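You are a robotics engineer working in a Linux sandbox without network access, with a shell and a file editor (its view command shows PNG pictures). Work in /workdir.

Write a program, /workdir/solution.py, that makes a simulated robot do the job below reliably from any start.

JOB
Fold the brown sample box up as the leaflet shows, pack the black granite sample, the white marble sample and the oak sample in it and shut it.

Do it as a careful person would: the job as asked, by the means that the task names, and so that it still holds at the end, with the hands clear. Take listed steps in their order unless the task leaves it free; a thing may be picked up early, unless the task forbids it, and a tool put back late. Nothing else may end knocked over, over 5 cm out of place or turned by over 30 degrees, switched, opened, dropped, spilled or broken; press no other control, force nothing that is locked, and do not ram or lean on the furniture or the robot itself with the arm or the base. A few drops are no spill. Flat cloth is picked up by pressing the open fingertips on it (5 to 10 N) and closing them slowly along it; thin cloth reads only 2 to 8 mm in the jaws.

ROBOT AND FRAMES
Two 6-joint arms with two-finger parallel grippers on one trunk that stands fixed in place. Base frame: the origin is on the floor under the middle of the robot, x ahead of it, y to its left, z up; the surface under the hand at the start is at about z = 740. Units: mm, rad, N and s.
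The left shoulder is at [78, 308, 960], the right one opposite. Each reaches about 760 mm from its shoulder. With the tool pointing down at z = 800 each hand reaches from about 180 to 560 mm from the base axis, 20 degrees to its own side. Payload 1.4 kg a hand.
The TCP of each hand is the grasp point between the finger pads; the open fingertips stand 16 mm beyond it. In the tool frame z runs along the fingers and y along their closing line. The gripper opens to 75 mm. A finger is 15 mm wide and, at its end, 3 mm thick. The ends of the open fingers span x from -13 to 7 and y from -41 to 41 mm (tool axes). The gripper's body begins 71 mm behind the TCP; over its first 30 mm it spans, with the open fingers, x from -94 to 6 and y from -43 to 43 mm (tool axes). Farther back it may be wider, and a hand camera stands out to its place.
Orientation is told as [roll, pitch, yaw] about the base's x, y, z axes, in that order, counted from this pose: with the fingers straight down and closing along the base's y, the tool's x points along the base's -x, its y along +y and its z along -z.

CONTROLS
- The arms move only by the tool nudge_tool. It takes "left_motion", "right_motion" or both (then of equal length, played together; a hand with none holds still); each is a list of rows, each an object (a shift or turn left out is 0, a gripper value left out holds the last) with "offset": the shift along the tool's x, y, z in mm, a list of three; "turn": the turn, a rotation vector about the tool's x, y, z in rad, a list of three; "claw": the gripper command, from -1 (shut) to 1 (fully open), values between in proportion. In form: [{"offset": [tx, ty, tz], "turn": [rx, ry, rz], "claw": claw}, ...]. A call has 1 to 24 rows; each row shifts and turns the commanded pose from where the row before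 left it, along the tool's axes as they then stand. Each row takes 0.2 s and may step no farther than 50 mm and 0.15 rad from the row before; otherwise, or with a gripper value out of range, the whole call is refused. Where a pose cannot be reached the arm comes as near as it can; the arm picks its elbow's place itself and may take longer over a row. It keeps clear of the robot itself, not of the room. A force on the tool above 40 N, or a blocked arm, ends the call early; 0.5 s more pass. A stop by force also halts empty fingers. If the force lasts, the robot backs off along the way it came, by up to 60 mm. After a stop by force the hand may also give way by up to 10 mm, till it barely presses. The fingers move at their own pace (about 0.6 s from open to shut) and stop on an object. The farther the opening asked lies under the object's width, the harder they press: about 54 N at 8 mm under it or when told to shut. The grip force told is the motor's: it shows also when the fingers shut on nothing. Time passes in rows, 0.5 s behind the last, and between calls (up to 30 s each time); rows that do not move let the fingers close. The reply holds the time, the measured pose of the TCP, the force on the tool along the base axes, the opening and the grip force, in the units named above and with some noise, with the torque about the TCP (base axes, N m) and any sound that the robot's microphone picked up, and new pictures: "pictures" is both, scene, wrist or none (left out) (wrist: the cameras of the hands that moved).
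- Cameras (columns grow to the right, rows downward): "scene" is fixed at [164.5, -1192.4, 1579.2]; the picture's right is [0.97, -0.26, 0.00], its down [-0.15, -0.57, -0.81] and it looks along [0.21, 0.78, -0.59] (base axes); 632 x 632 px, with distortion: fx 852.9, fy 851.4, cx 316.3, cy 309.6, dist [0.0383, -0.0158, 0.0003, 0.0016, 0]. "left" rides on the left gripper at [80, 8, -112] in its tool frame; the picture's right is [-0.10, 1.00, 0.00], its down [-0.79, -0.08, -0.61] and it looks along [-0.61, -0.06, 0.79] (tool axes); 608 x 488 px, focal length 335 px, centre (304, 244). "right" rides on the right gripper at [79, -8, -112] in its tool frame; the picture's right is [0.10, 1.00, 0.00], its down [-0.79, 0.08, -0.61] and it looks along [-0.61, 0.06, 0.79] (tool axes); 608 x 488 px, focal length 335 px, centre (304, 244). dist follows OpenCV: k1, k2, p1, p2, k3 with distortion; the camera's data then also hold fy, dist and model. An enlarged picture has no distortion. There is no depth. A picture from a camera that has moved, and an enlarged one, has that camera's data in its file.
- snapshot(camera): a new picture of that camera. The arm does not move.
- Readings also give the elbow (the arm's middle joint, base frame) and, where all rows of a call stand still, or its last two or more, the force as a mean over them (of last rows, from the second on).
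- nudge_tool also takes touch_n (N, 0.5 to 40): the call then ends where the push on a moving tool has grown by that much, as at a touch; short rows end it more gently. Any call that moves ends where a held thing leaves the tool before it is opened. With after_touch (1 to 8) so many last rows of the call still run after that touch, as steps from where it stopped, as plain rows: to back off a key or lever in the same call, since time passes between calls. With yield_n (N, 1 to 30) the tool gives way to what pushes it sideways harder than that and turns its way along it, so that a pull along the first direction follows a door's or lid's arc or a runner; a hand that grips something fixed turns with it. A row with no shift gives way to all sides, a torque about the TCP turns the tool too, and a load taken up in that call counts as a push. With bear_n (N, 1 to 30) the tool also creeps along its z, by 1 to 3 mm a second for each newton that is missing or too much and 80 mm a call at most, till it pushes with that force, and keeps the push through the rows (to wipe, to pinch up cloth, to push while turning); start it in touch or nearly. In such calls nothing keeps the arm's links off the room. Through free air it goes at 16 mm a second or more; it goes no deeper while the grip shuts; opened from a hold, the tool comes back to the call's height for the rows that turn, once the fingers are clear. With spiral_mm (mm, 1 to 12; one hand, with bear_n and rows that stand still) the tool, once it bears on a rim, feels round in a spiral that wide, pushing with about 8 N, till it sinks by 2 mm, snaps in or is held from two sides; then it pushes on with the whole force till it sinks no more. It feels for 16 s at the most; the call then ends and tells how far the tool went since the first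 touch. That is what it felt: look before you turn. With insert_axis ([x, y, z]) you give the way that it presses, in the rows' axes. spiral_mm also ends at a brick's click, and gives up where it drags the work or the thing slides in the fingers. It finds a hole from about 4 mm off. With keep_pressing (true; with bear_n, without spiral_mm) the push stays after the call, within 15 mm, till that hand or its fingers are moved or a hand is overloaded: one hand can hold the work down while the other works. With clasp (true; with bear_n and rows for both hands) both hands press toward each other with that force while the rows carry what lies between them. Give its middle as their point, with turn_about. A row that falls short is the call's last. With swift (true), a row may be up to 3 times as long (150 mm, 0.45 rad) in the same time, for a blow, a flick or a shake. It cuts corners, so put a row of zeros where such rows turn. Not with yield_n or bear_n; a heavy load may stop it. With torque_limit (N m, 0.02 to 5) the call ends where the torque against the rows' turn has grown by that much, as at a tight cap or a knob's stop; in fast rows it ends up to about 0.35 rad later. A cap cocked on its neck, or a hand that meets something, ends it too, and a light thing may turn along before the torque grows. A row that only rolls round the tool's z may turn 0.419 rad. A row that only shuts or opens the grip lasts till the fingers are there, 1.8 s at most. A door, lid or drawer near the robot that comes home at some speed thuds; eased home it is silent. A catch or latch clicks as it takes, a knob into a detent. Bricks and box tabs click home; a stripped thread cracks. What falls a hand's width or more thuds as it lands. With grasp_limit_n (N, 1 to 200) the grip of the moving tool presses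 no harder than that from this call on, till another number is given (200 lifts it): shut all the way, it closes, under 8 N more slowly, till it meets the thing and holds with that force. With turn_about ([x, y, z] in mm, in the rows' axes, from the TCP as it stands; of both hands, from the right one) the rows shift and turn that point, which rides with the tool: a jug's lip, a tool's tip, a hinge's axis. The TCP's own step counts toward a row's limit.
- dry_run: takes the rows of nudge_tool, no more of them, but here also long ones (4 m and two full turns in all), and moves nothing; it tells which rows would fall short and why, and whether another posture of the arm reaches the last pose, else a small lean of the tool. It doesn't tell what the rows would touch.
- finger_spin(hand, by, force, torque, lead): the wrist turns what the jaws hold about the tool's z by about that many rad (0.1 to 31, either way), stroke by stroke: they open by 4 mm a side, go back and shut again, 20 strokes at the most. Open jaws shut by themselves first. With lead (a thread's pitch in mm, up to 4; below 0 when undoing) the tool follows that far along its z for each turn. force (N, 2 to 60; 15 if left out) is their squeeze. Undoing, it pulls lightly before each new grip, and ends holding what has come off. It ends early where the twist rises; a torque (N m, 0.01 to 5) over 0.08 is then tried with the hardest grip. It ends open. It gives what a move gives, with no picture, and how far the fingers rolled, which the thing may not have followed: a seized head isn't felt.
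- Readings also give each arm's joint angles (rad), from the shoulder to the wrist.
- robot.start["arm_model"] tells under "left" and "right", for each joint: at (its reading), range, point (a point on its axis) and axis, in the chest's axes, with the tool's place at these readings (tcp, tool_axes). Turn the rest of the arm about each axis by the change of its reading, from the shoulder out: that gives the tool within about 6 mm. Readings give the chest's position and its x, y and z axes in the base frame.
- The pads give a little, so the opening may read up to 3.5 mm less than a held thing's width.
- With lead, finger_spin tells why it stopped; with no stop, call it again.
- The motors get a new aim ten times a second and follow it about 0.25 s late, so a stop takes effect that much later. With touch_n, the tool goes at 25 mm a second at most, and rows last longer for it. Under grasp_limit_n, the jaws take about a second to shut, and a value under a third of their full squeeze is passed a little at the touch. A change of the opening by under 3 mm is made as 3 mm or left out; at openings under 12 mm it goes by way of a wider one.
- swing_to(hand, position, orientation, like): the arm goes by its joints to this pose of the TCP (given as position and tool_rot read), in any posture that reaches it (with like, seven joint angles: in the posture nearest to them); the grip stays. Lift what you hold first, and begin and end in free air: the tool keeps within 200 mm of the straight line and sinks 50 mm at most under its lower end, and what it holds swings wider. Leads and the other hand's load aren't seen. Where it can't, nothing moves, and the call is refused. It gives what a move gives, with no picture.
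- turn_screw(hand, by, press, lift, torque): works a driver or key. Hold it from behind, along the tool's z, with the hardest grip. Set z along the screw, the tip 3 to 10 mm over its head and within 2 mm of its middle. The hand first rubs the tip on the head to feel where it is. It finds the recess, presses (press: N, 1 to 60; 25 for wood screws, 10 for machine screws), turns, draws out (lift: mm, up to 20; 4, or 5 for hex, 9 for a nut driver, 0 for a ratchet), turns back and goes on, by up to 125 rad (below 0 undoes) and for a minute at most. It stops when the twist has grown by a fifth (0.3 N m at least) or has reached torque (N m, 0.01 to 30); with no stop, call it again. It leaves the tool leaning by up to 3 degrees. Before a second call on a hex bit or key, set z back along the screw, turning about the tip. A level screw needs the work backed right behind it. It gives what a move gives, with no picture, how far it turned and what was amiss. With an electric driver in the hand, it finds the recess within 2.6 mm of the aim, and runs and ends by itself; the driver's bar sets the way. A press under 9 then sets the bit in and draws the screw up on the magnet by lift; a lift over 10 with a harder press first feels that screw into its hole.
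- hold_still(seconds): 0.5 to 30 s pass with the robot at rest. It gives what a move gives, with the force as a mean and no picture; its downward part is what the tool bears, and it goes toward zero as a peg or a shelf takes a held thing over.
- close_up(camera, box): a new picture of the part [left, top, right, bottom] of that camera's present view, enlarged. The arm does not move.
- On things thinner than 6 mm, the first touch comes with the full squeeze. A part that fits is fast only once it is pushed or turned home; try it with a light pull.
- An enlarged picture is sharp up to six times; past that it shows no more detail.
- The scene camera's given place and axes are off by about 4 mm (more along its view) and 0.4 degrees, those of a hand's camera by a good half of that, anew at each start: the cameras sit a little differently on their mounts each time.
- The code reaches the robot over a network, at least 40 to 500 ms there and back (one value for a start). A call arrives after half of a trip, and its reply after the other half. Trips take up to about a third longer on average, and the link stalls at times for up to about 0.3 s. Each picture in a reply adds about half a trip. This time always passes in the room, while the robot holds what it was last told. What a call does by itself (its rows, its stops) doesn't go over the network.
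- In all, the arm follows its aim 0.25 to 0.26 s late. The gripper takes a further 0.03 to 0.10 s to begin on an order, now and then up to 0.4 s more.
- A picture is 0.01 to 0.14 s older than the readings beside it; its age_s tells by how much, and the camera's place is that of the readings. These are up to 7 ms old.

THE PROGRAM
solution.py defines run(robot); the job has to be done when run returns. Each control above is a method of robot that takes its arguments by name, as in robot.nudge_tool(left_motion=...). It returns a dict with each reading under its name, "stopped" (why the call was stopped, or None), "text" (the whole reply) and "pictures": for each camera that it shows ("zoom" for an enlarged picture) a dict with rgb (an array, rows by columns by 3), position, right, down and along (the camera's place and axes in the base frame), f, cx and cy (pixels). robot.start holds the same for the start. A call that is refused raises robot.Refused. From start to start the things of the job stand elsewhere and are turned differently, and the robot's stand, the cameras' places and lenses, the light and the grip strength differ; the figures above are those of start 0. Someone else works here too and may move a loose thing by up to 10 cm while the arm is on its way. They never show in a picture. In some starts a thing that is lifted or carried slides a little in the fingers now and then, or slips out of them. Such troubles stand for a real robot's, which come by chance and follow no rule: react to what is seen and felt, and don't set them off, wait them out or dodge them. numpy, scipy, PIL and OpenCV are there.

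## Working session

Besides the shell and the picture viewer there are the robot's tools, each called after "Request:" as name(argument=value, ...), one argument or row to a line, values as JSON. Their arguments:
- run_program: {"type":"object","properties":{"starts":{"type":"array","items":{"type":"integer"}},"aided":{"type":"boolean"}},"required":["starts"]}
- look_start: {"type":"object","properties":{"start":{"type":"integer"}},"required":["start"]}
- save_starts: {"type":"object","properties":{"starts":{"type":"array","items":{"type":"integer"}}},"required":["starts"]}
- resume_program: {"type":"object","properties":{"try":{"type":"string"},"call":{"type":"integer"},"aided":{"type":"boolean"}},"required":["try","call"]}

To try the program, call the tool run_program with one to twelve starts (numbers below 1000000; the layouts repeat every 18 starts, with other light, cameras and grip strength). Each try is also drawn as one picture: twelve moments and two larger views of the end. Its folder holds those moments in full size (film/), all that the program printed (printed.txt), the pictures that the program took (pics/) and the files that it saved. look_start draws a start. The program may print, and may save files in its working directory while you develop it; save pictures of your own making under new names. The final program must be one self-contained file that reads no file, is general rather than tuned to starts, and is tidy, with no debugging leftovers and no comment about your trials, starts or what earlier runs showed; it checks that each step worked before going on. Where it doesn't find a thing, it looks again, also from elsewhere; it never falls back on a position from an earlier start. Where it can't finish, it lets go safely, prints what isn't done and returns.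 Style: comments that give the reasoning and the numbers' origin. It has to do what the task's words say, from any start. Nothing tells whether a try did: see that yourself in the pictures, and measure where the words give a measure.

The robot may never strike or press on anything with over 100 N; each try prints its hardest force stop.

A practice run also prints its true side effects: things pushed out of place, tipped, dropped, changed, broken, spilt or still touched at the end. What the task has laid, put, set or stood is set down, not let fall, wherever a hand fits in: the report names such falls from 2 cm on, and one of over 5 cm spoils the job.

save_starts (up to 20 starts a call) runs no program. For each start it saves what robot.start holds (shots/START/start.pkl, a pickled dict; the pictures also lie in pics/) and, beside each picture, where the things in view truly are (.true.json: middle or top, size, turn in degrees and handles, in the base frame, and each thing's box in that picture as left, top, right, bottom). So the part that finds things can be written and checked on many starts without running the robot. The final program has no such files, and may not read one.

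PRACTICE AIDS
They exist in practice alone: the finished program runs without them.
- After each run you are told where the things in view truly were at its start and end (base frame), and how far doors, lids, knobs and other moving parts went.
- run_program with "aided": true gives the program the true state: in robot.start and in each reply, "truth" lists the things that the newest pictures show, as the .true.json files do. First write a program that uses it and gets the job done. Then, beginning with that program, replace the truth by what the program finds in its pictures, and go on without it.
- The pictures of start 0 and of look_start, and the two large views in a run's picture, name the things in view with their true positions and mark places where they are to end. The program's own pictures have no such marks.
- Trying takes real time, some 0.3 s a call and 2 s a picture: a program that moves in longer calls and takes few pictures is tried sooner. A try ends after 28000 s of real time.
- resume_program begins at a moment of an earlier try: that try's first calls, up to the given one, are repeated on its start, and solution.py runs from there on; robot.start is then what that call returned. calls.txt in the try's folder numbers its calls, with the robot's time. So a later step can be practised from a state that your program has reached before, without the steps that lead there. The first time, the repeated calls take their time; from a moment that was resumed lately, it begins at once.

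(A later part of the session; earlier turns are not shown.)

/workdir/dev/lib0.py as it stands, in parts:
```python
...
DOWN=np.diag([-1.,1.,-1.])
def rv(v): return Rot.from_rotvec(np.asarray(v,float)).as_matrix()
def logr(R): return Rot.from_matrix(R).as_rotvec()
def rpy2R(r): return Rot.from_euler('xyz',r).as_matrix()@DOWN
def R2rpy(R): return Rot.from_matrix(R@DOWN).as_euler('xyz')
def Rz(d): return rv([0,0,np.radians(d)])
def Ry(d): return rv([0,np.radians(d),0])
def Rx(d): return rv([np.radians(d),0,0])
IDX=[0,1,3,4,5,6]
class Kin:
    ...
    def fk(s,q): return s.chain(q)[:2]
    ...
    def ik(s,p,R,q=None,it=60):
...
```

View /workdir/dev/a.png

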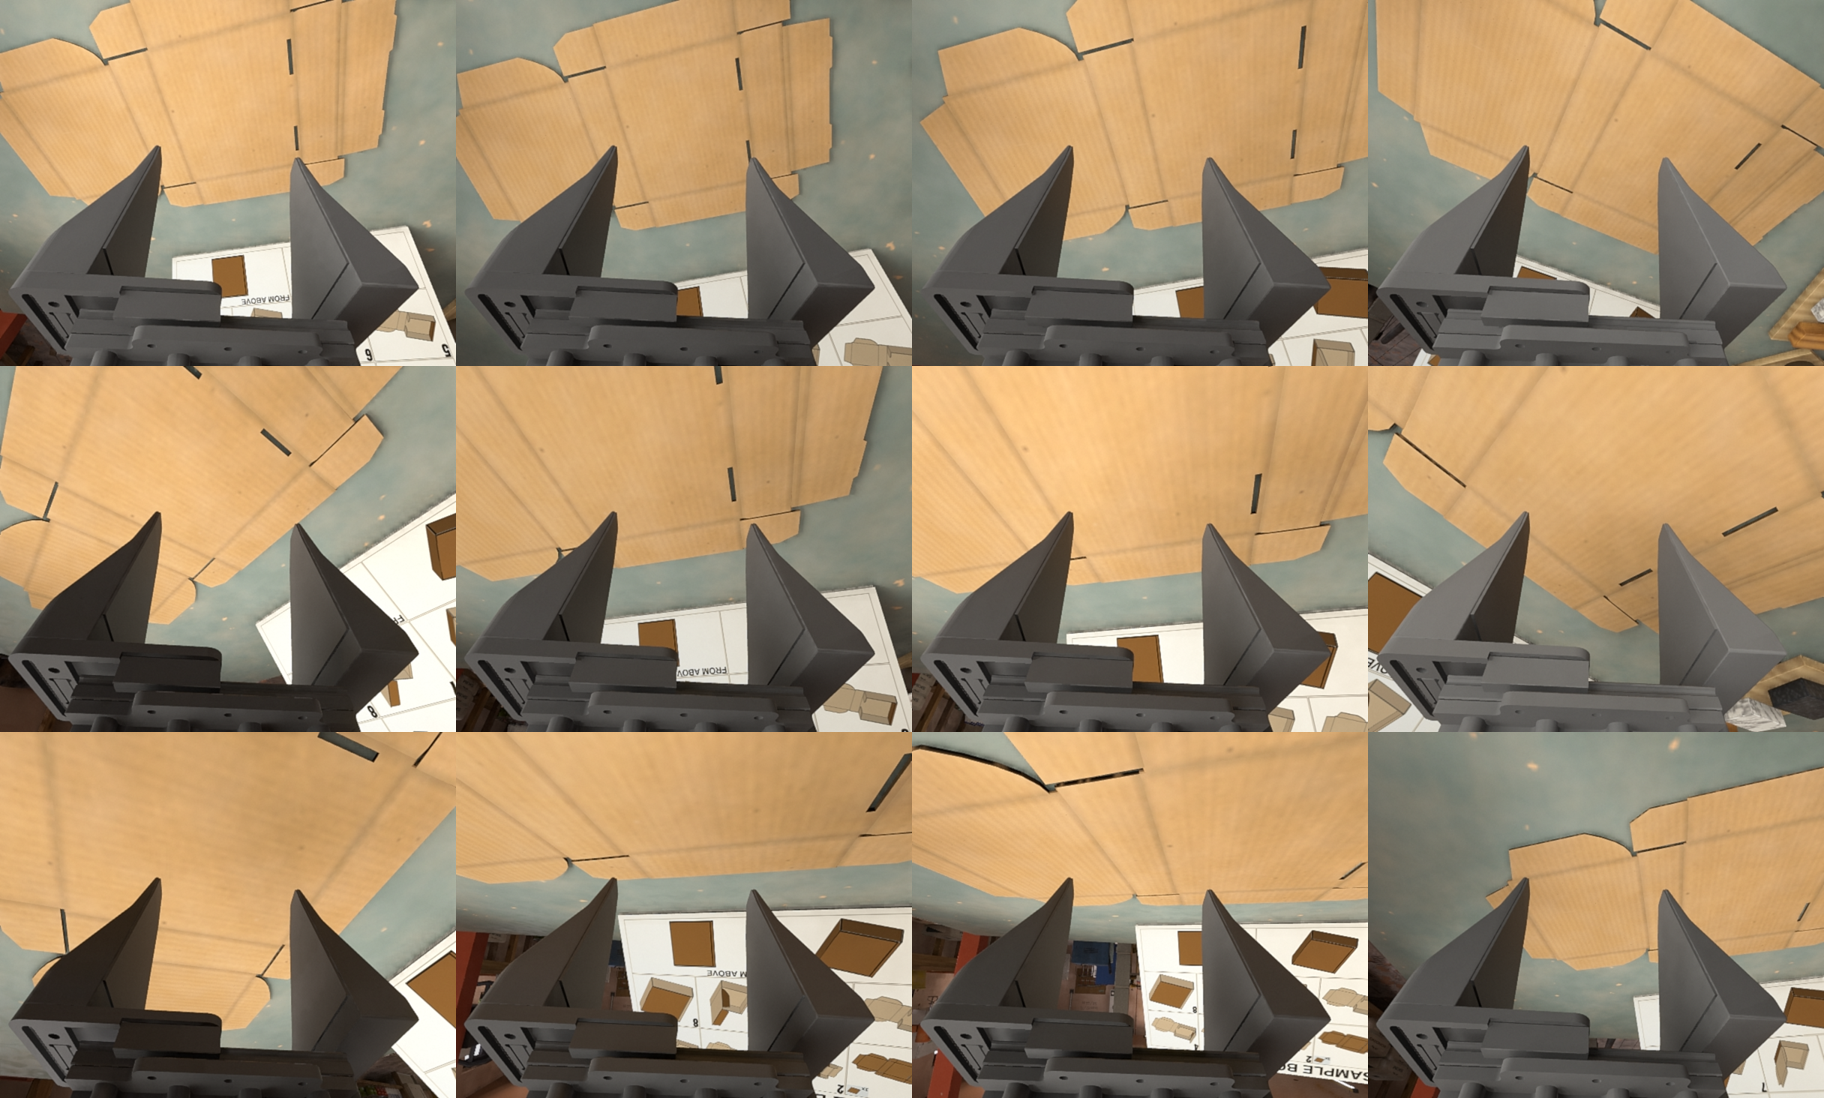

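View /workdir/runs/003_start13/film.png

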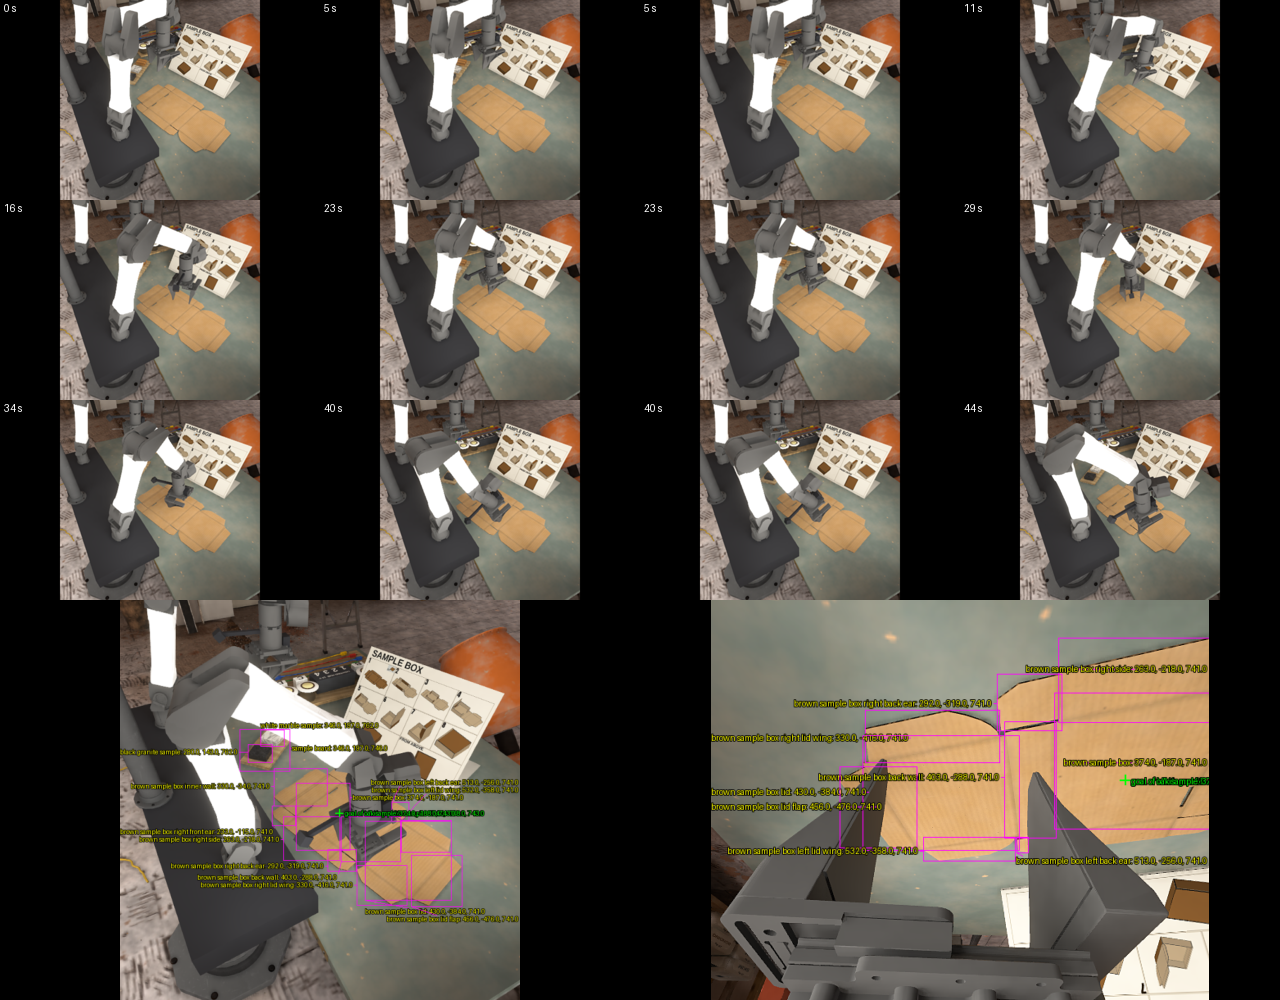

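```bash
cd /workdir; cat >> dev/lib0.py <<'EOF'
def project(cam,P):
    d=np.asarray(P,float)-cam['position']
    z=d@cam['along']; x=d@cam['right']/z; y=d@cam['down']/z
    if 'dist' in cam:
        k1,k2,p1,p2,k3=cam['dist']; r2=x*x+y*y; g=1+r2*(k1+r2*(k2+r2*k3))
        x,y=x*g+2*p1*x*y+p2*(r2+2*x*x),y*g+p1*(r2+2*y*y)+2*p2*x*y
    return np.stack([cam['cx']+cam['f']*x,cam['cy']+cam.get('fy',cam['f'])*y],-1)
EOF
cat > dev/e1.py <<'EOF'
LOG=[]
def run(robot):
    st=robot.start
    A=np.array
    cam=st['pictures']['scene']
    def zoom(P,half):
        u,v=project(cam,P); u=min(max(u,half),632-half); v=min(max(v,half),632-half)
        r=robot.close_up(camera='scene',box=[int(u-half),int(v-half),int(u+half),int(v+half)]); LOG.append(r); return r
    b=[t for t in st['truth'] if t['name']=='brown sample box'][0]
    c=A(b['centre']); Rb=Rz(b['yaw']-180)
    zoom(c+Rb@[0,-90,0],125)
    for x,y in [(-60,110),(60,110),(-70,-90),(70,-90),(-60,-250),(60,-250)]: zoom(c+Rb@[x,y,0],55)
    # the gripper, seen square on by the scene camera
    p=A([400,-150,830.]); d=p-cam['position']; d/=np.linalg.norm(d)
    az=np.degrees(np.arctan2(d[1],d[0])); el=np.degrees(np.arcsin(-d[2]))
    print(az,el)
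    for roll,claw in [(0,1),(0,-1),(90,-1),(90,1),(-90,1),(45,1)]:
        R=Rz(az-90)@Rx(-el)@Rz(roll)@DOWN
        try:
            r=robot.swing_to(hand='right',position=list(p),orientation=list(R2rpy(R)))
        except Exception as e: print(e); continue
        r=robot.nudge_tool(right_motion=[{'claw':claw}]*4); LOG.append(r)
        print(roll,r['right_position'],np.degrees(logr(rpy2R(r['right_tool_rot'])@R.T)),r['right_joint angles'],r['t'])
        zoom(p+R@[-30,0,-40],55)
    pickle.dump((st,LOG),open('log.pkl','wb'))
EOF
cat dev/lib0.py dev/e1.py > solution.py
```

```text
(no output)
```

Request:
run_program(
  starts=[4],
  aided=true,
)

```text
start 4: the program ran to its end; ended at 17 s after 21 calls; force stops 0; side effects: none; picture: runs/004_start4/film.png
truly, at the start (base frame, mm): brown sample box middle [430.0, -36.0, 741.0], turned 163.0 degrees; black granite sample middle [463.0, 298.0, 762.0], turned -109.0 degrees; brown sample box inside top [429.0, -37.0, 743.0], turned 163.0 degrees; white marble sample middle [541.0, 266.0, 762.0], turned -116.0 degrees; oak sample middle [620.0, 235.0, 762.0], turned -110.0 degrees; brown sample box right side middle [320.0, -2.0, 741.0], turned to 0.0 degrees (shut 90.0, open 0.0); brown sample box right back ear middle [289.0, -103.0, 741.0], turned to 0.0 degrees (shut 90.0, open 0.0); brown sample box right front ear middle [351.0, 100.0, 741.0], turned to -0.0 degrees (shut 90.0, open 0.0); brown sample box back wall middle [399.0, -137.0, 741.0], turned to -0.0 degrees (shut 90.0, open 0.0); brown sample box right lid wing middle [269.0, -205.0, 741.0], turned to 0.0 degrees (shut 90.0, open 0.0); brown sample box front wall middle [460.0, 65.0, 741.0], turned to -0.0 degrees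 (shut 90.0, open 0.0); brown sample box wall top middle [468.0, 91.0, 741.0], turned to -0.0 degrees (shut 90.0, open 0.0); brown sample box inner wall middle [476.0, 116.0, 741.0], turned to 0.0 degrees (shut 90.0, open 0.0); brown sample box lid middle [370.0, -232.0, 741.0], turned to 0.0 degrees (shut 90.0, open 0.0); sample board middle [541.0, 266.0, 746.0], turned -112.0 degrees; brown sample box left side middle [540.0, -69.0, 741.0], turned to 0.0 degrees (shut 90.0, open 0.0)
truly, at the end (base frame, mm): brown sample box middle [430.0, -36.0, 741.0], turned 163.0 degrees; black granite sample middle [463.0, 298.0, 762.0], turned -109.0 degrees; brown sample box inside top [429.0, -37.0, 743.0], turned 163.0 degrees; white marble sample middle [541.0, 266.0, 762.0], turned -116.0 degrees; oak sample middle [620.0, 235.0, 762.0], turned -110.0 degrees; brown sample box back wall middle [399.0, -137.0, 741.0], turned to -0.0 degrees (shut 90.0, open 0.0); brown sample box lid middle [370.0, -232.0, 741.0], turned to 0.0 degrees (shut 90.0, open 0.0); brown sample box left back ear middle [509.0, -169.0, 741.0], turned to 0.0 degrees (shut 90.0, open 0.0); brown sample box right back ear middle [289.0, -103.0, 741.0], turned to 0.0 degrees (shut 90.0, open 0.0); brown sample box left lid wing middle [470.0, -266.0, 741.0], turned to 0.0 degrees (shut 90.0, open 0.0); brown sample box right lid wing middle [269.0, -205.0, 741.0], turned to 0.0 degrees (shut 90.0, open 0.0); brown sample box left side middle [540.0, -69.0, 741.0], turned to 0.0 degrees (shut 90.0, open 0.0); brown sample box right side middle [320.0, -2.0, 741.0], turned to 0.0 degrees (shut 90.0, open 0.0); brown sample box lid flap middle [343.0, -324.0, 741.0], turned to 0.0 degrees (shut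 90.0, open 0.0); brown sample box front wall middle [460.0, 65.0, 741.0], turned to -0.0 degrees (shut 90.0, open 0.0); brown sample box wall top middle [468.0, 91.0, 741.0], turned to -0.0 degrees (shut 90.0, open 0.0)
truly, parts that move: brown sample box right side turns from 90 (shut) to 0 (open) degrees: 0 at the start, 0 to 0 on the way, 0 at the end; brown sample box right back ear turns from 90 (shut) to 0 (open) degrees: 0 at the start, 0 to 0 on the way, 0 at the end; brown sample box right front ear turns from 90 (shut) to 0 (open) degrees: -0 at the start, -0 to -0 on the way, -0 at the end; brown sample box back wall turns from 90 (shut) to 0 (open) degrees: -0 at the start, -0 to -0 on the way, -0 at the end; brown sample box right lid wing turns from 90 (shut) to 0 (open) degrees: 0 at the start, 0 to 0 on the way, 0 at the end; brown sample box front wall turns from 90 (shut) to 0 (open) degrees: -0 at the start, -0 to -0 on the way, -0 at the end; brown sample box wall top turns from 90 (shut) to 0 (open) degrees: -0 at the start, -0 to -0 on the way, -0 at the end; brown sample box inner wall turns from 90 (shut) to 0 (open) degrees: 0 at the start, 0 to 0 on the way, 0 at the end
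78.52959584425756 35.35334387041333
0 [397.9, -150.4, 827.3] [ 1.2  0.  -0.3] [0.524, 1.047, 0.0, 1.004, 1.518, 1.998, 0.824] 6.0
0 [397.9, -150.5, 827.3] [ 1.2  0.  -0.3] [0.524, 1.047, 0.0, 1.005, 1.518, 1.998, 0.824] 9.4
90 [405.1, -148.4, 839.2] [ 0.3 -2.3 -0.3] [0.651, 1.075, 0.0, 1.012, 1.515, 1.979, -0.606] 12.8
90 [405.1, -148.2, 839.2] [ 0.3 -2.3 -0.1] [0.653, 1.075, 0.0, 1.012, 1.515, 1.979, -0.607] 16.1
it found no way there; nothing moved
it found no way there; nothing moved
```

```bash
cd /workdir; cat > dev/rect.py <<'EOF'
import sys; sys.path.insert(0,'dev')
from lib0 import *
import cv2
st,L=pickle.load(open('runs/004_start4/log.pkl','rb'))
Z=[r['pictures']['zoom'] for r in L if 'zoom' in r.get('pictures',{})]
c=np.array([429.7,-36,743]);Rb=Rz(-17)
S=3
xs=np.arange(-160,160,1/S);ys=np.arange(200,-340,-1/S)
X,Y=np.meshgrid(xs,ys)
P=np.stack([X,Y,0*X],-1)@Rb.T+c
out=None
for z in Z[:7]:
    uv=project(z,P).astype(np.float32)
    im=cv2.remap(z['rgb'],uv[...,0]-.5,uv[...,1]-.5,cv2.INTER_CUBIC)
    ok=(uv>3).all(-1)&(uv<629).all(-1)
    if out is None: out=im
    else: out[ok]=im[ok]
cv2.imwrite('dev/rect.png',out[...,::-1])
cv2.imwrite('dev/a.png',np.rot90(out[...,::-1]))
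cv2.imwrite('dev/b.png',np.vstack([np.hstack([z['rgb'] for z in Z[7:9]]),np.hstack([z['rgb'] for z in Z[9:11]])])[...,::-1])
EOF
python3 dev/rect.py
```

```text
(no output)
```

View /workdir/dev/a.png

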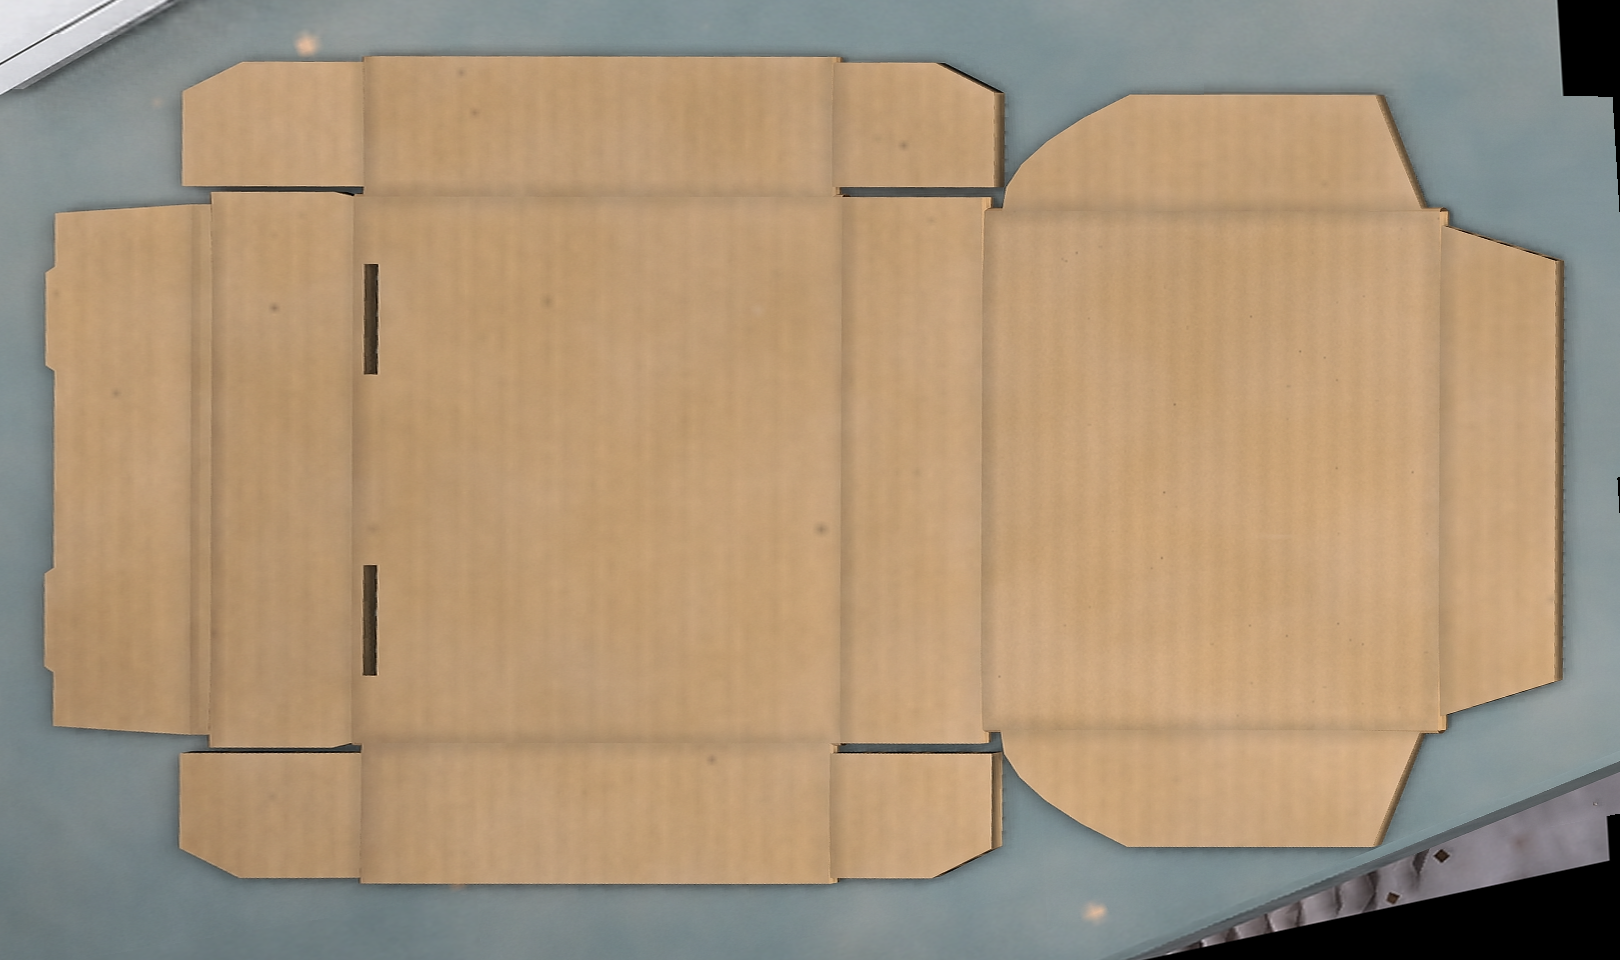

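View /workdir/dev/b.png

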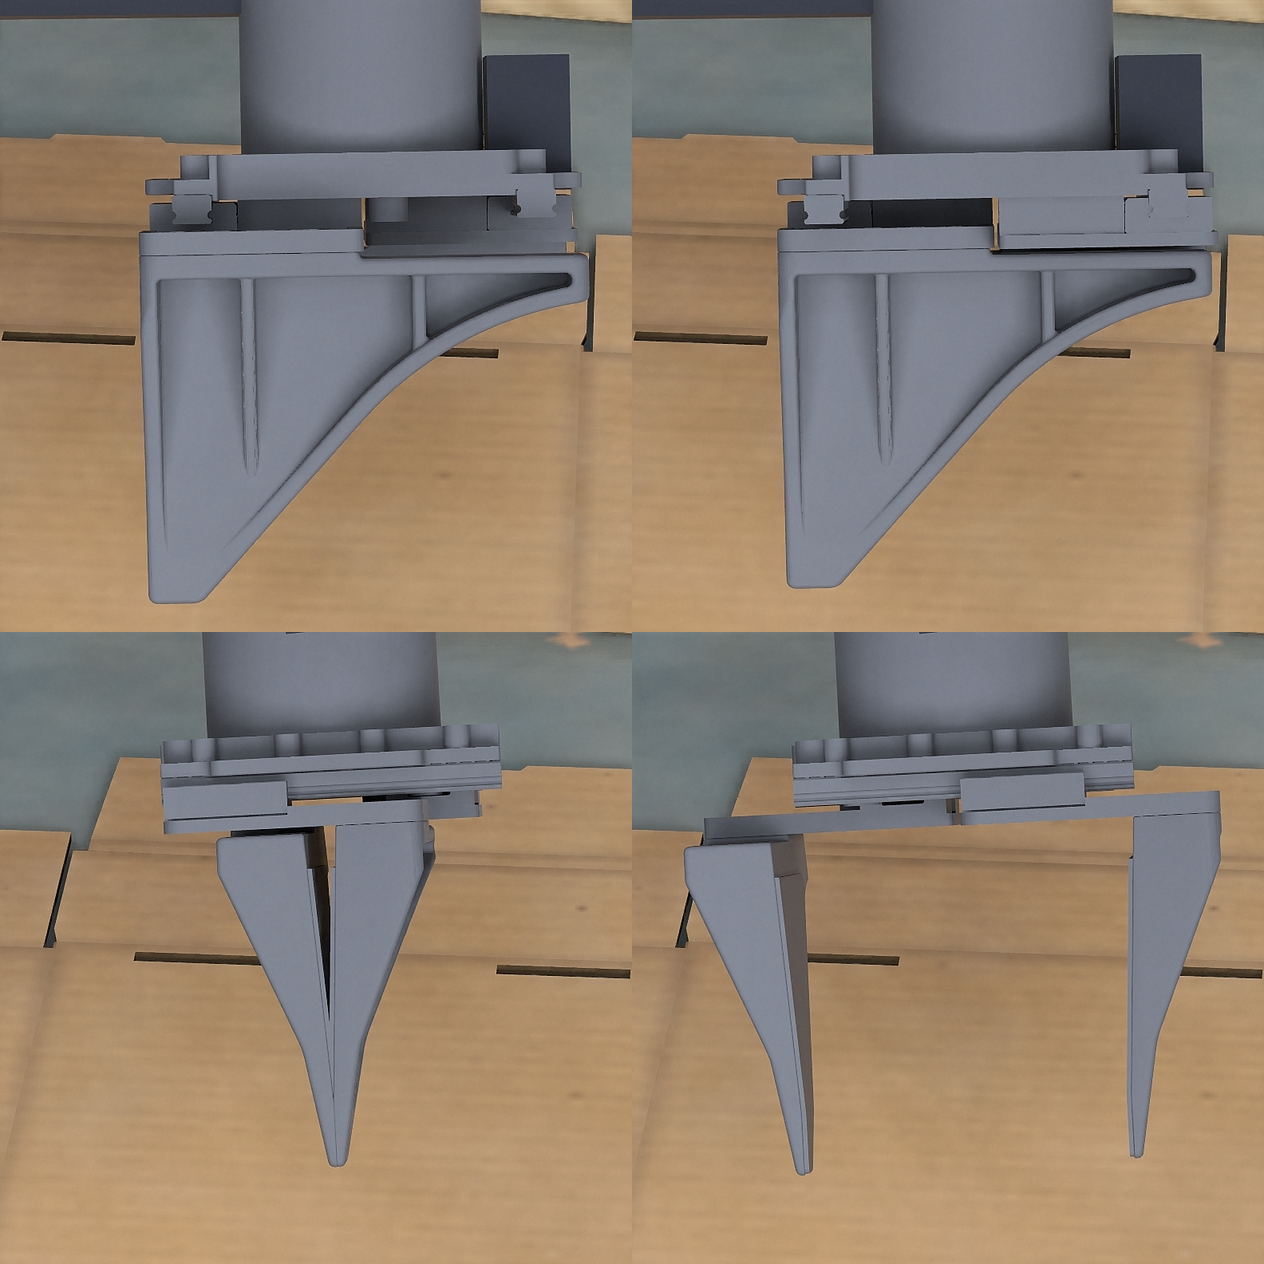

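```bash
cd /workdir
cat > dev/pnp.py <<'EOF'
import sys; sys.path.insert(0,'dev')
from lib0 import *
import cv2
from scipy.ndimage import map_coordinates
from scipy.optimize import least_squares
HALF=[(0,181.3),(33.4,181.3),(34.7,184.5),(66,184.5),(67.4,181.3),(85.4,181.3),(88.2,135.5),(88.2,128.5),(92.5,128.5),(92.5,87),(91.5,81.5),(91.5,78.5),(94.6,78.5),(94.6,138.8),(126,138.8),(136,119),(136,78.5),(138,78.5),(138,-78.5),(136,-78.5),(136,-112.5),(126,-131.5),(94.6,-131.5),(94.6,-78.5),(91,-78.5),(91,-128.5),(86.8,-128.5),(86.8,-135),(93.3,-135.2),(102,-140.5),(110.3,-150.5),(119.3,-165.6),(125,-177.3),(125,-259.8),(87.5,-275),(86.8,-281.8),(81.5,-282),(70,-319.6),(0,-319.6)]
OUT=np.array(HALF+[(-x,y) for x,y in HALF[::-1]])
SLOT=np.array([(32,73.6),(68.6,73.6),(68.6,78.3),(32,78.3),(32,73.6)])
def samples(step=4):
    P=[];N=[]
    for poly in (OUT,SLOT,SLOT[::-1]*[-1,1]):
        for a,b in zip(poly[:-1],poly[1:]):
            L=np.linalg.norm(b-a)
            if L<6: continue
            t=(b-a)/L;n=np.array([-t[1],t[0]])
            for s in np.linspace(2,L-2,max(1,int(L/step))): P.append(a+t*s);N.append(n)
    return np.c_[P,np.zeros(len(P))],np.c_[N,np.zeros(len(P))]
def moved(cam,x):
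    c=dict(cam);R=rv(x[3:6]);c['position']=cam['position']+x[:3]
    for k in ('right','down','along'): c[k]=R@cam[k]
    return c
def feat(rgb):
    f=rgb.astype(np.float32)
    return f[...,0]-f[...,2]
def fit(cam,c,Rb,mask=None,dbg=None):
    P,N=samples();P=P@Rb.T+c;N=N@Rb.T
    F=cv2.GaussianBlur(feat(cam['rgb']),(0,0),0.7);H,W=F.shape
    x=np.zeros(6)
    for rng in (40,30,20,12,6,3,2,2):
        cm=moved(cam,x);uv=project(cm,P)
        T=np.cross(N,[0,0,1]);t=project(cm,P+T)-uv;n=np.c_[-t[:,1],t[:,0]];n/=np.linalg.norm(n,axis=1)[:,None]
        n*=np.sign(((project(cm,P+N)-uv)*n).sum(1))[:,None]
        ok=(uv>5).all(1)&(uv<[W-5,H-5]).all(1)&((P-cm['position'])@cm['along']>30)
        s=np.arange(-rng-1,rng+1.01,0.25)
        q=uv[:,None]+s[None,:,None]*n[:,None]
        v=map_coordinates(F,[q[...,1]-.5,q[...,0]-.5],order=1,mode='nearest')
        g=v[:,:-4]-v[:,4:];s2=s[2:-2]
        if mask is not None:
            m=map_coordinates(mask,[q[...,1],q[...,0]],order=0,mode='nearest')[:,2:-2]; g=g*(m==0); ok&=m[:,len(s2)//2]==0
        k=g.argmax(1);ok&=g.max(1)>8
        gw=np.clip(g-0.6*g.max(1)[:,None],0,None)*(np.abs(s2[None]-s2[k][:,None])<2)
        sk=(gw*s2).sum(1)/(gw.sum(1)+1e-9)
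        tgt=uv+sk[:,None]*n
        def res(x): return np.r_[((project(moved(cam,x),P[ok])-tgt[ok])*n[ok]).sum(1),x[:3]/60*rng,x[3:]/0.3*rng]
        r=least_squares(res,x,loss='cauchy',f_scale=max(0.4,rng/4),x_scale=[1,1,1,.003,.003,.003]);x=r.x
    e=r.fun[:-6]
    if dbg is not None:
        im=cam['rgb'].copy()
        for u in project(moved(cam,x),P[ok]): cv2.circle(im,(int(u[0]),int(u[1])),1,(255,0,0),-1)
        dbg.append(im)
    return x,ok.sum(),np.median(np.abs(e))
def handmask(rgb):
    m=np.zeros(rgb.shape[:2],np.uint8)
    cv2.fillPoly(m,[np.array([(0,400),(60,310),(150,255),(200,180),(230,180),(225,330),(370,330),(370,195),(410,195),(570,370),(500,488),(0,488)])],1)
    return m
def camR(c): return np.c_[c['right'],c['down'],c['along']]
if __name__=='__main__':
    import json
    st,L=pickle.load(open('runs/003_start13/log.pkl','rb'))
    c=np.array([373.8,-186.7,743]);Rb=Rz(16.0)
    dbg=[]
    for r in [st]+[l['r'] for l in L]:
        if 'right' not in r.get('pictures',{}): continue
        cam=r['pictures']['right']
        x,n,e=fit(cam,c,Rb,handmask(cam['rgb']),dbg)
        p=np.array(r['right_position']);R=rpy2R(r['right_tool_rot'])
        dp=x[:3]+(rv(x[3:])-np.eye(3))@(p-cam['position'])
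        print(n,'%.2f'%e,'p',p,'q',np.degrees(np.array(r['right_joint angles'])[IDX]),'dcam',x[:3],'dtcp',dp,'rot',np.degrees(x[3:]),'rot(tool)',np.degrees(R.T@x[3:]))
    for s in range(18):
        r=pickle.load(open(f'shots/{s}/start.pkl','rb'))
        b=json.load(open(f'shots/{s}/pics/000_scene.true.json'))['things'][0]
        cam=r['pictures']['right']
        x,n,e=fit(cam,np.r_[b['centre'][:2],743],Rz(b['yaw']-180),handmask(cam['rgb']),dbg)
        p=np.array(r['right_position']);R=rpy2R(r['right_tool_rot'])
        dp=x[:3]+(rv(x[3:])-np.eye(3))@(p-cam['position'])
        print(s,n,'%.2f'%e,'dcam',x[:3],'dtcp',dp,'rot',np.degrees(x[3:]))
    cv2.imwrite('dev/a.png',np.vstack([np.hstack(dbg[i:i+3]) for i in (0,3)])[...,::-1])
EOF
python3 dev/pnp.py
```

```text
341 0.17 p [ 303.8 -140.  1017.7] q [29.5 13.2 81.1 85.6 90.6 28.5] dcam [ 6.5  4.3 -5.8] dtcp [ 4.2 -1.1 -7.7] rot [-1.3  1.3 -2. ] rot(tool) [1.3 1.3 2. ]
278 0.20 p [ 333.6 -187.8  946.2] q [19.7 15.8 94.4 71.2 90.6 20.2] dcam [ 6.1  4.7 -5.1] dtcp [ 3.  -0.  -7.3] rot [-1.2  1.6 -1.8] rot(tool) [1.1 1.6 1.8]
310 0.24 p [ 355.6 -188.4  950.4] q [16.7 31.6 74.6 86.9 86.8 16.8] dcam [ 6.1  6.3 -5.7] dtcp [ 3.3  1.3 -6.9] rot [-1.5  1.3 -1.7] rot(tool) [1.1 1.3 2. ]
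265 0.28 p [ 364.  -283.   896.3] q [ 2.3 24.6 95.1 66.1 89.2  2.9] dcam [ 7.1  5.  -4.7] dtcp [ 3.5  2.2 -6.8] rot [-0.3  1.8 -1.9] rot(tool) [0.1 1.8 1.9]
251 0.22 p [ 364.8 -286.4  895.8] q [  9.7  17.4 104.4  57.6  95.9 -28.6] dcam [ 2.6  2.6 -5.6] dtcp [ 1.3 -0.5 -7.4] rot [-0.3  1.5 -2.4] rot(tool) [-0.8  1.6  2.2]
252 0.24 p [ 368.3 -137.5  874.9] q [ 23.2  17.4 108.3  46.1  93.8  62.5] dcam [ 8.6 -0.4 -7.6] dtcp [ 4.2 -4.5 -9.2] rot [-0.6  1.5 -2.1] rot(tool) [1.7 0.6 1.9]
150 0.15 p [ 368.6 -140.4  852.5] q [ 26.   22.4 106.5  42.2  93.9  26.8] dcam [ 4.7  1.9 -5.1] dtcp [ 2.7 -3.2 -7.3] rot [-0.6  1.3 -2.4] rot(tool) [1.1 1.2 2.3]
107 0.12 p [ 387.8 -184.8  810.5] q [ 18.8  25.6 112.8  30.5  93.9  19.2] dcam [ 5.2  3.7 -3.9] dtcp [ 2.8 -0.7 -6.6] rot [-0.5  1.5 -2. ] rot(tool) [1.  1.5 1.9]
120 0.14 p [ 384.9 -187.9  803.3] q [ 25.1  26.2 114.7  29.4  94.  -34.2] dcam [ 0.4  0.9 -5.9] dtcp [ 0.8 -2.3 -7.9] rot [-0.6  1.3 -2.3] rot(tool) [-0.6  1.5  2.1]
112 0.19 p [ 380.3 -188.5  795.3] q [ 13.6  23.2 121.7  26.4  93.1  72.4] dcam [ 8.  -0.8 -7.1] dtcp [ 3.3 -3.  -8.6] rot [-0.2  1.6 -1.7] rot(tool) [1.6 0.4 1.6]
147 0.16 p [ 431.6 -189.5  802.8] q [ 20.3  19.9 132.7  -9.8 103.   16.8] dcam [ 7.5  2.4 -4.9] dtcp [ 6.4 -2.2 -9. ] rot [ 0.5  1.8 -2.1] rot(tool) [1.  1.8 2. ]
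178 0.14 p [ 330.3 -287.1  810. ] q [  4.1  -5.  161.1 -15.7  93.2   3.6] dcam [ 7.6  5.5 -4.3] dtcp [ 6.5  2.3 -8.4] rot [ 1.2  1.8 -1.7] rot(tool) [0.2 1.8 2.1]
218 0.21 p [ 265.3 -386.2  880.1] q [-21.7  -7.2 133.7  43.1  86.2 -20.6] dcam [ 8.   5.9 -3. ] dtcp [ 5.2  4.6 -6. ] rot [ 1.2  1.8 -1.9] rot(tool) [-0.8  1.8  2.1]
0 309 0.16 dcam [-1.6  5.2 -6.3] dtcp [ 1.1  5.2 -4.4] rot [ 0.6 -1.3 -0.9]
1 233 0.16 dcam [-3.3  2.7 -5.3] dtcp [-0.   5.3 -2.7] rot [-1.  -2.   3.1]
2 223 0.24 dcam [-1.6  2.   0.4] dtcp [-2.5  3.7 -0. ] rot [ 1.3  0.5 -0.6]
3 288 0.16 dcam [ -7.7   7.4 -10.8] dtcp [-1.5 10.  -6. ] rot [ 1.2 -3.2  0.2]
4 275 0.17 dcam [-7.1  4.8 -3.3] dtcp [-5.5  9.8 -1.6] rot [ 2.5 -0.8  0.1]
5 259 0.17 dcam [ 1.1  2.4 -1.4] dtcp [-1.3  3.9 -2.9] rot [ 1.3  1.3 -0.8]
6 294 0.22 dcam [ 5.3  4.2 -2.8] dtcp [ 4.  -4.4 -4.2] rot [-4.3  0.7  0.1]
7 183 0.18 dcam [3.7 2.  2.5] dtcp [ 1.7 -2.3  0.9] rot [-4.4  0.8  3.2]
8 258 0.15 dcam [-1.4 -3.  -3.9] dtcp [-1.5  0.4 -3.6] rot [-0.2 -0.3  2.8]
9 234 0.21 dcam [ 7.6 -1.4 -1.3] dtcp [ 3.7 -6.2 -4.2] rot [-2.5  1.9  0.2]
10 283 0.17 dcam [ 9.3 10.4 -5.8] dtcp [ 6.2 -3.1 -8.2] rot [-3.9  1.7 -4.3]
11 270 0.18 dcam [-10.2   3.3  -3.3] dtcp [-4.5  8.4  1.5] rot [ 2.  -3.   0.9]
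12 315 0.17 dcam [ 1.6 -2.  -6.7] dtcp [ 2.  -3.  -6.5] rot [-2.  -0.4  2.1]
13 341 0.17 dcam [ 6.7  4.  -5.8] dtcp [ 4.4 -1.4 -7.7] rot [-1.3  1.3 -2. ]
14 307 0.19 dcam [4.  2.  2.3] dtcp [ 0.7 -4.2 -0.4] rot [-0.3  1.9 -4.1]
15 301 0.16 dcam [-0.6 -3.5 -2.5] dtcp [-0.1  0.6 -1.7] rot [-0.1 -0.6  3.2]
16 310 0.13 dcam [-1.8 -1.3 -3.9] dtcp [-1.1  4.4 -2.8] rot [ 1.7 -0.6  1.7]
17 300 0.15 dcam [-7.  12.2 -5.4] dtcp [-0.8  6.1 -1. ] rot [-1.9 -3.2 -1.7]
```

```bash
cd /workdir; cat > dev/e1.py <<'EOF'
LOG=[]
def run(robot):
    st=robot.start
    A=np.array
    kin={h:Kin(st['arm_model'][h]) for h in ('left','right')}
    qc={h:kin[h].q0.copy() for h in kin}
    def goq(h,q,**kw):
        k=kin[h];q0=qc[h]
        n=1
        while True:
            ps=[k.fk(q0+(q-q0)*i/n) for i in range(n+1)]
            rows=[{'offset':list(a[1].T@(b[0]-a[0])),'turn':list(logr(a[1].T@b[1]))} for a,b in zip(ps[:-1],ps[1:])]
            if max(max(np.linalg.norm(r['offset'])/35,np.linalg.norm(r['turn'])/0.12) for r in rows)<1: break
            n+=1
        for i in range(0,n,24): r=robot.nudge_tool(**{h+'_motion':rows[i:i+24]})
        qc[h]=q; LOG.append(dict(h=h,qc=q,r=r,kind='move'))
        r=robot.nudge_tool(**{h+'_motion':[{}]*3},**kw); LOG.append(dict(h=h,qc=q,r=r,kind='rest'))
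        print(h,r['t'],np.degrees(A(r[h+'_joint angles'])[IDX]-q),r['stopped'])
        return r
    b=[t for t in st['truth'] if t['name']=='brown sample box'][0]
    c=A(b['centre'])
    rng=np.random.default_rng(1)
    goq('left',kin['left'].ik(A([230,480,950.]),Rz(40)@DOWN)[0])
    for h,sg in (('right',-1),('left',1)):
        k=kin[h];n=0
        while n<24:
            p=A([rng.uniform(280,430),c[1]+rng.uniform(-170,100),rng.uniform(820,950)])
            az=np.degrees(np.arctan2(p[1]-300*sg,p[0]-60))
            R=Rz(az)@Ry(rng.uniform(-35,10))@Rx(rng.uniform(-25,25))@Rz(rng.uniform(-80,80))@DOWN
            q,e=k.ik(p,R,qc[h])
            if e>0.1 or (q<k.lim[:,0]+0.1).any() or (q>k.lim[:,1]-0.1).any() or q[2]<0.4: continue
            cp=p+R@[80,0,-112];d=R@[-0.35,0,0.93];hit=cp+d*(740-cp[2])/d[2]
            if np.linalg.norm(hit[:2]-c[:2]-[0,-50])>150: continue
            goq(h,q,pictures='wrist');n+=1
        goq(h,k.ik(A([230,480*sg,950.]),Rz(40*sg)@DOWN)[0])
    pickle.dump((st,LOG),open('log.pkl','wb'))
EOF
cat dev/lib0.py dev/e1.py > solution.py
```

```text
(no output)
```

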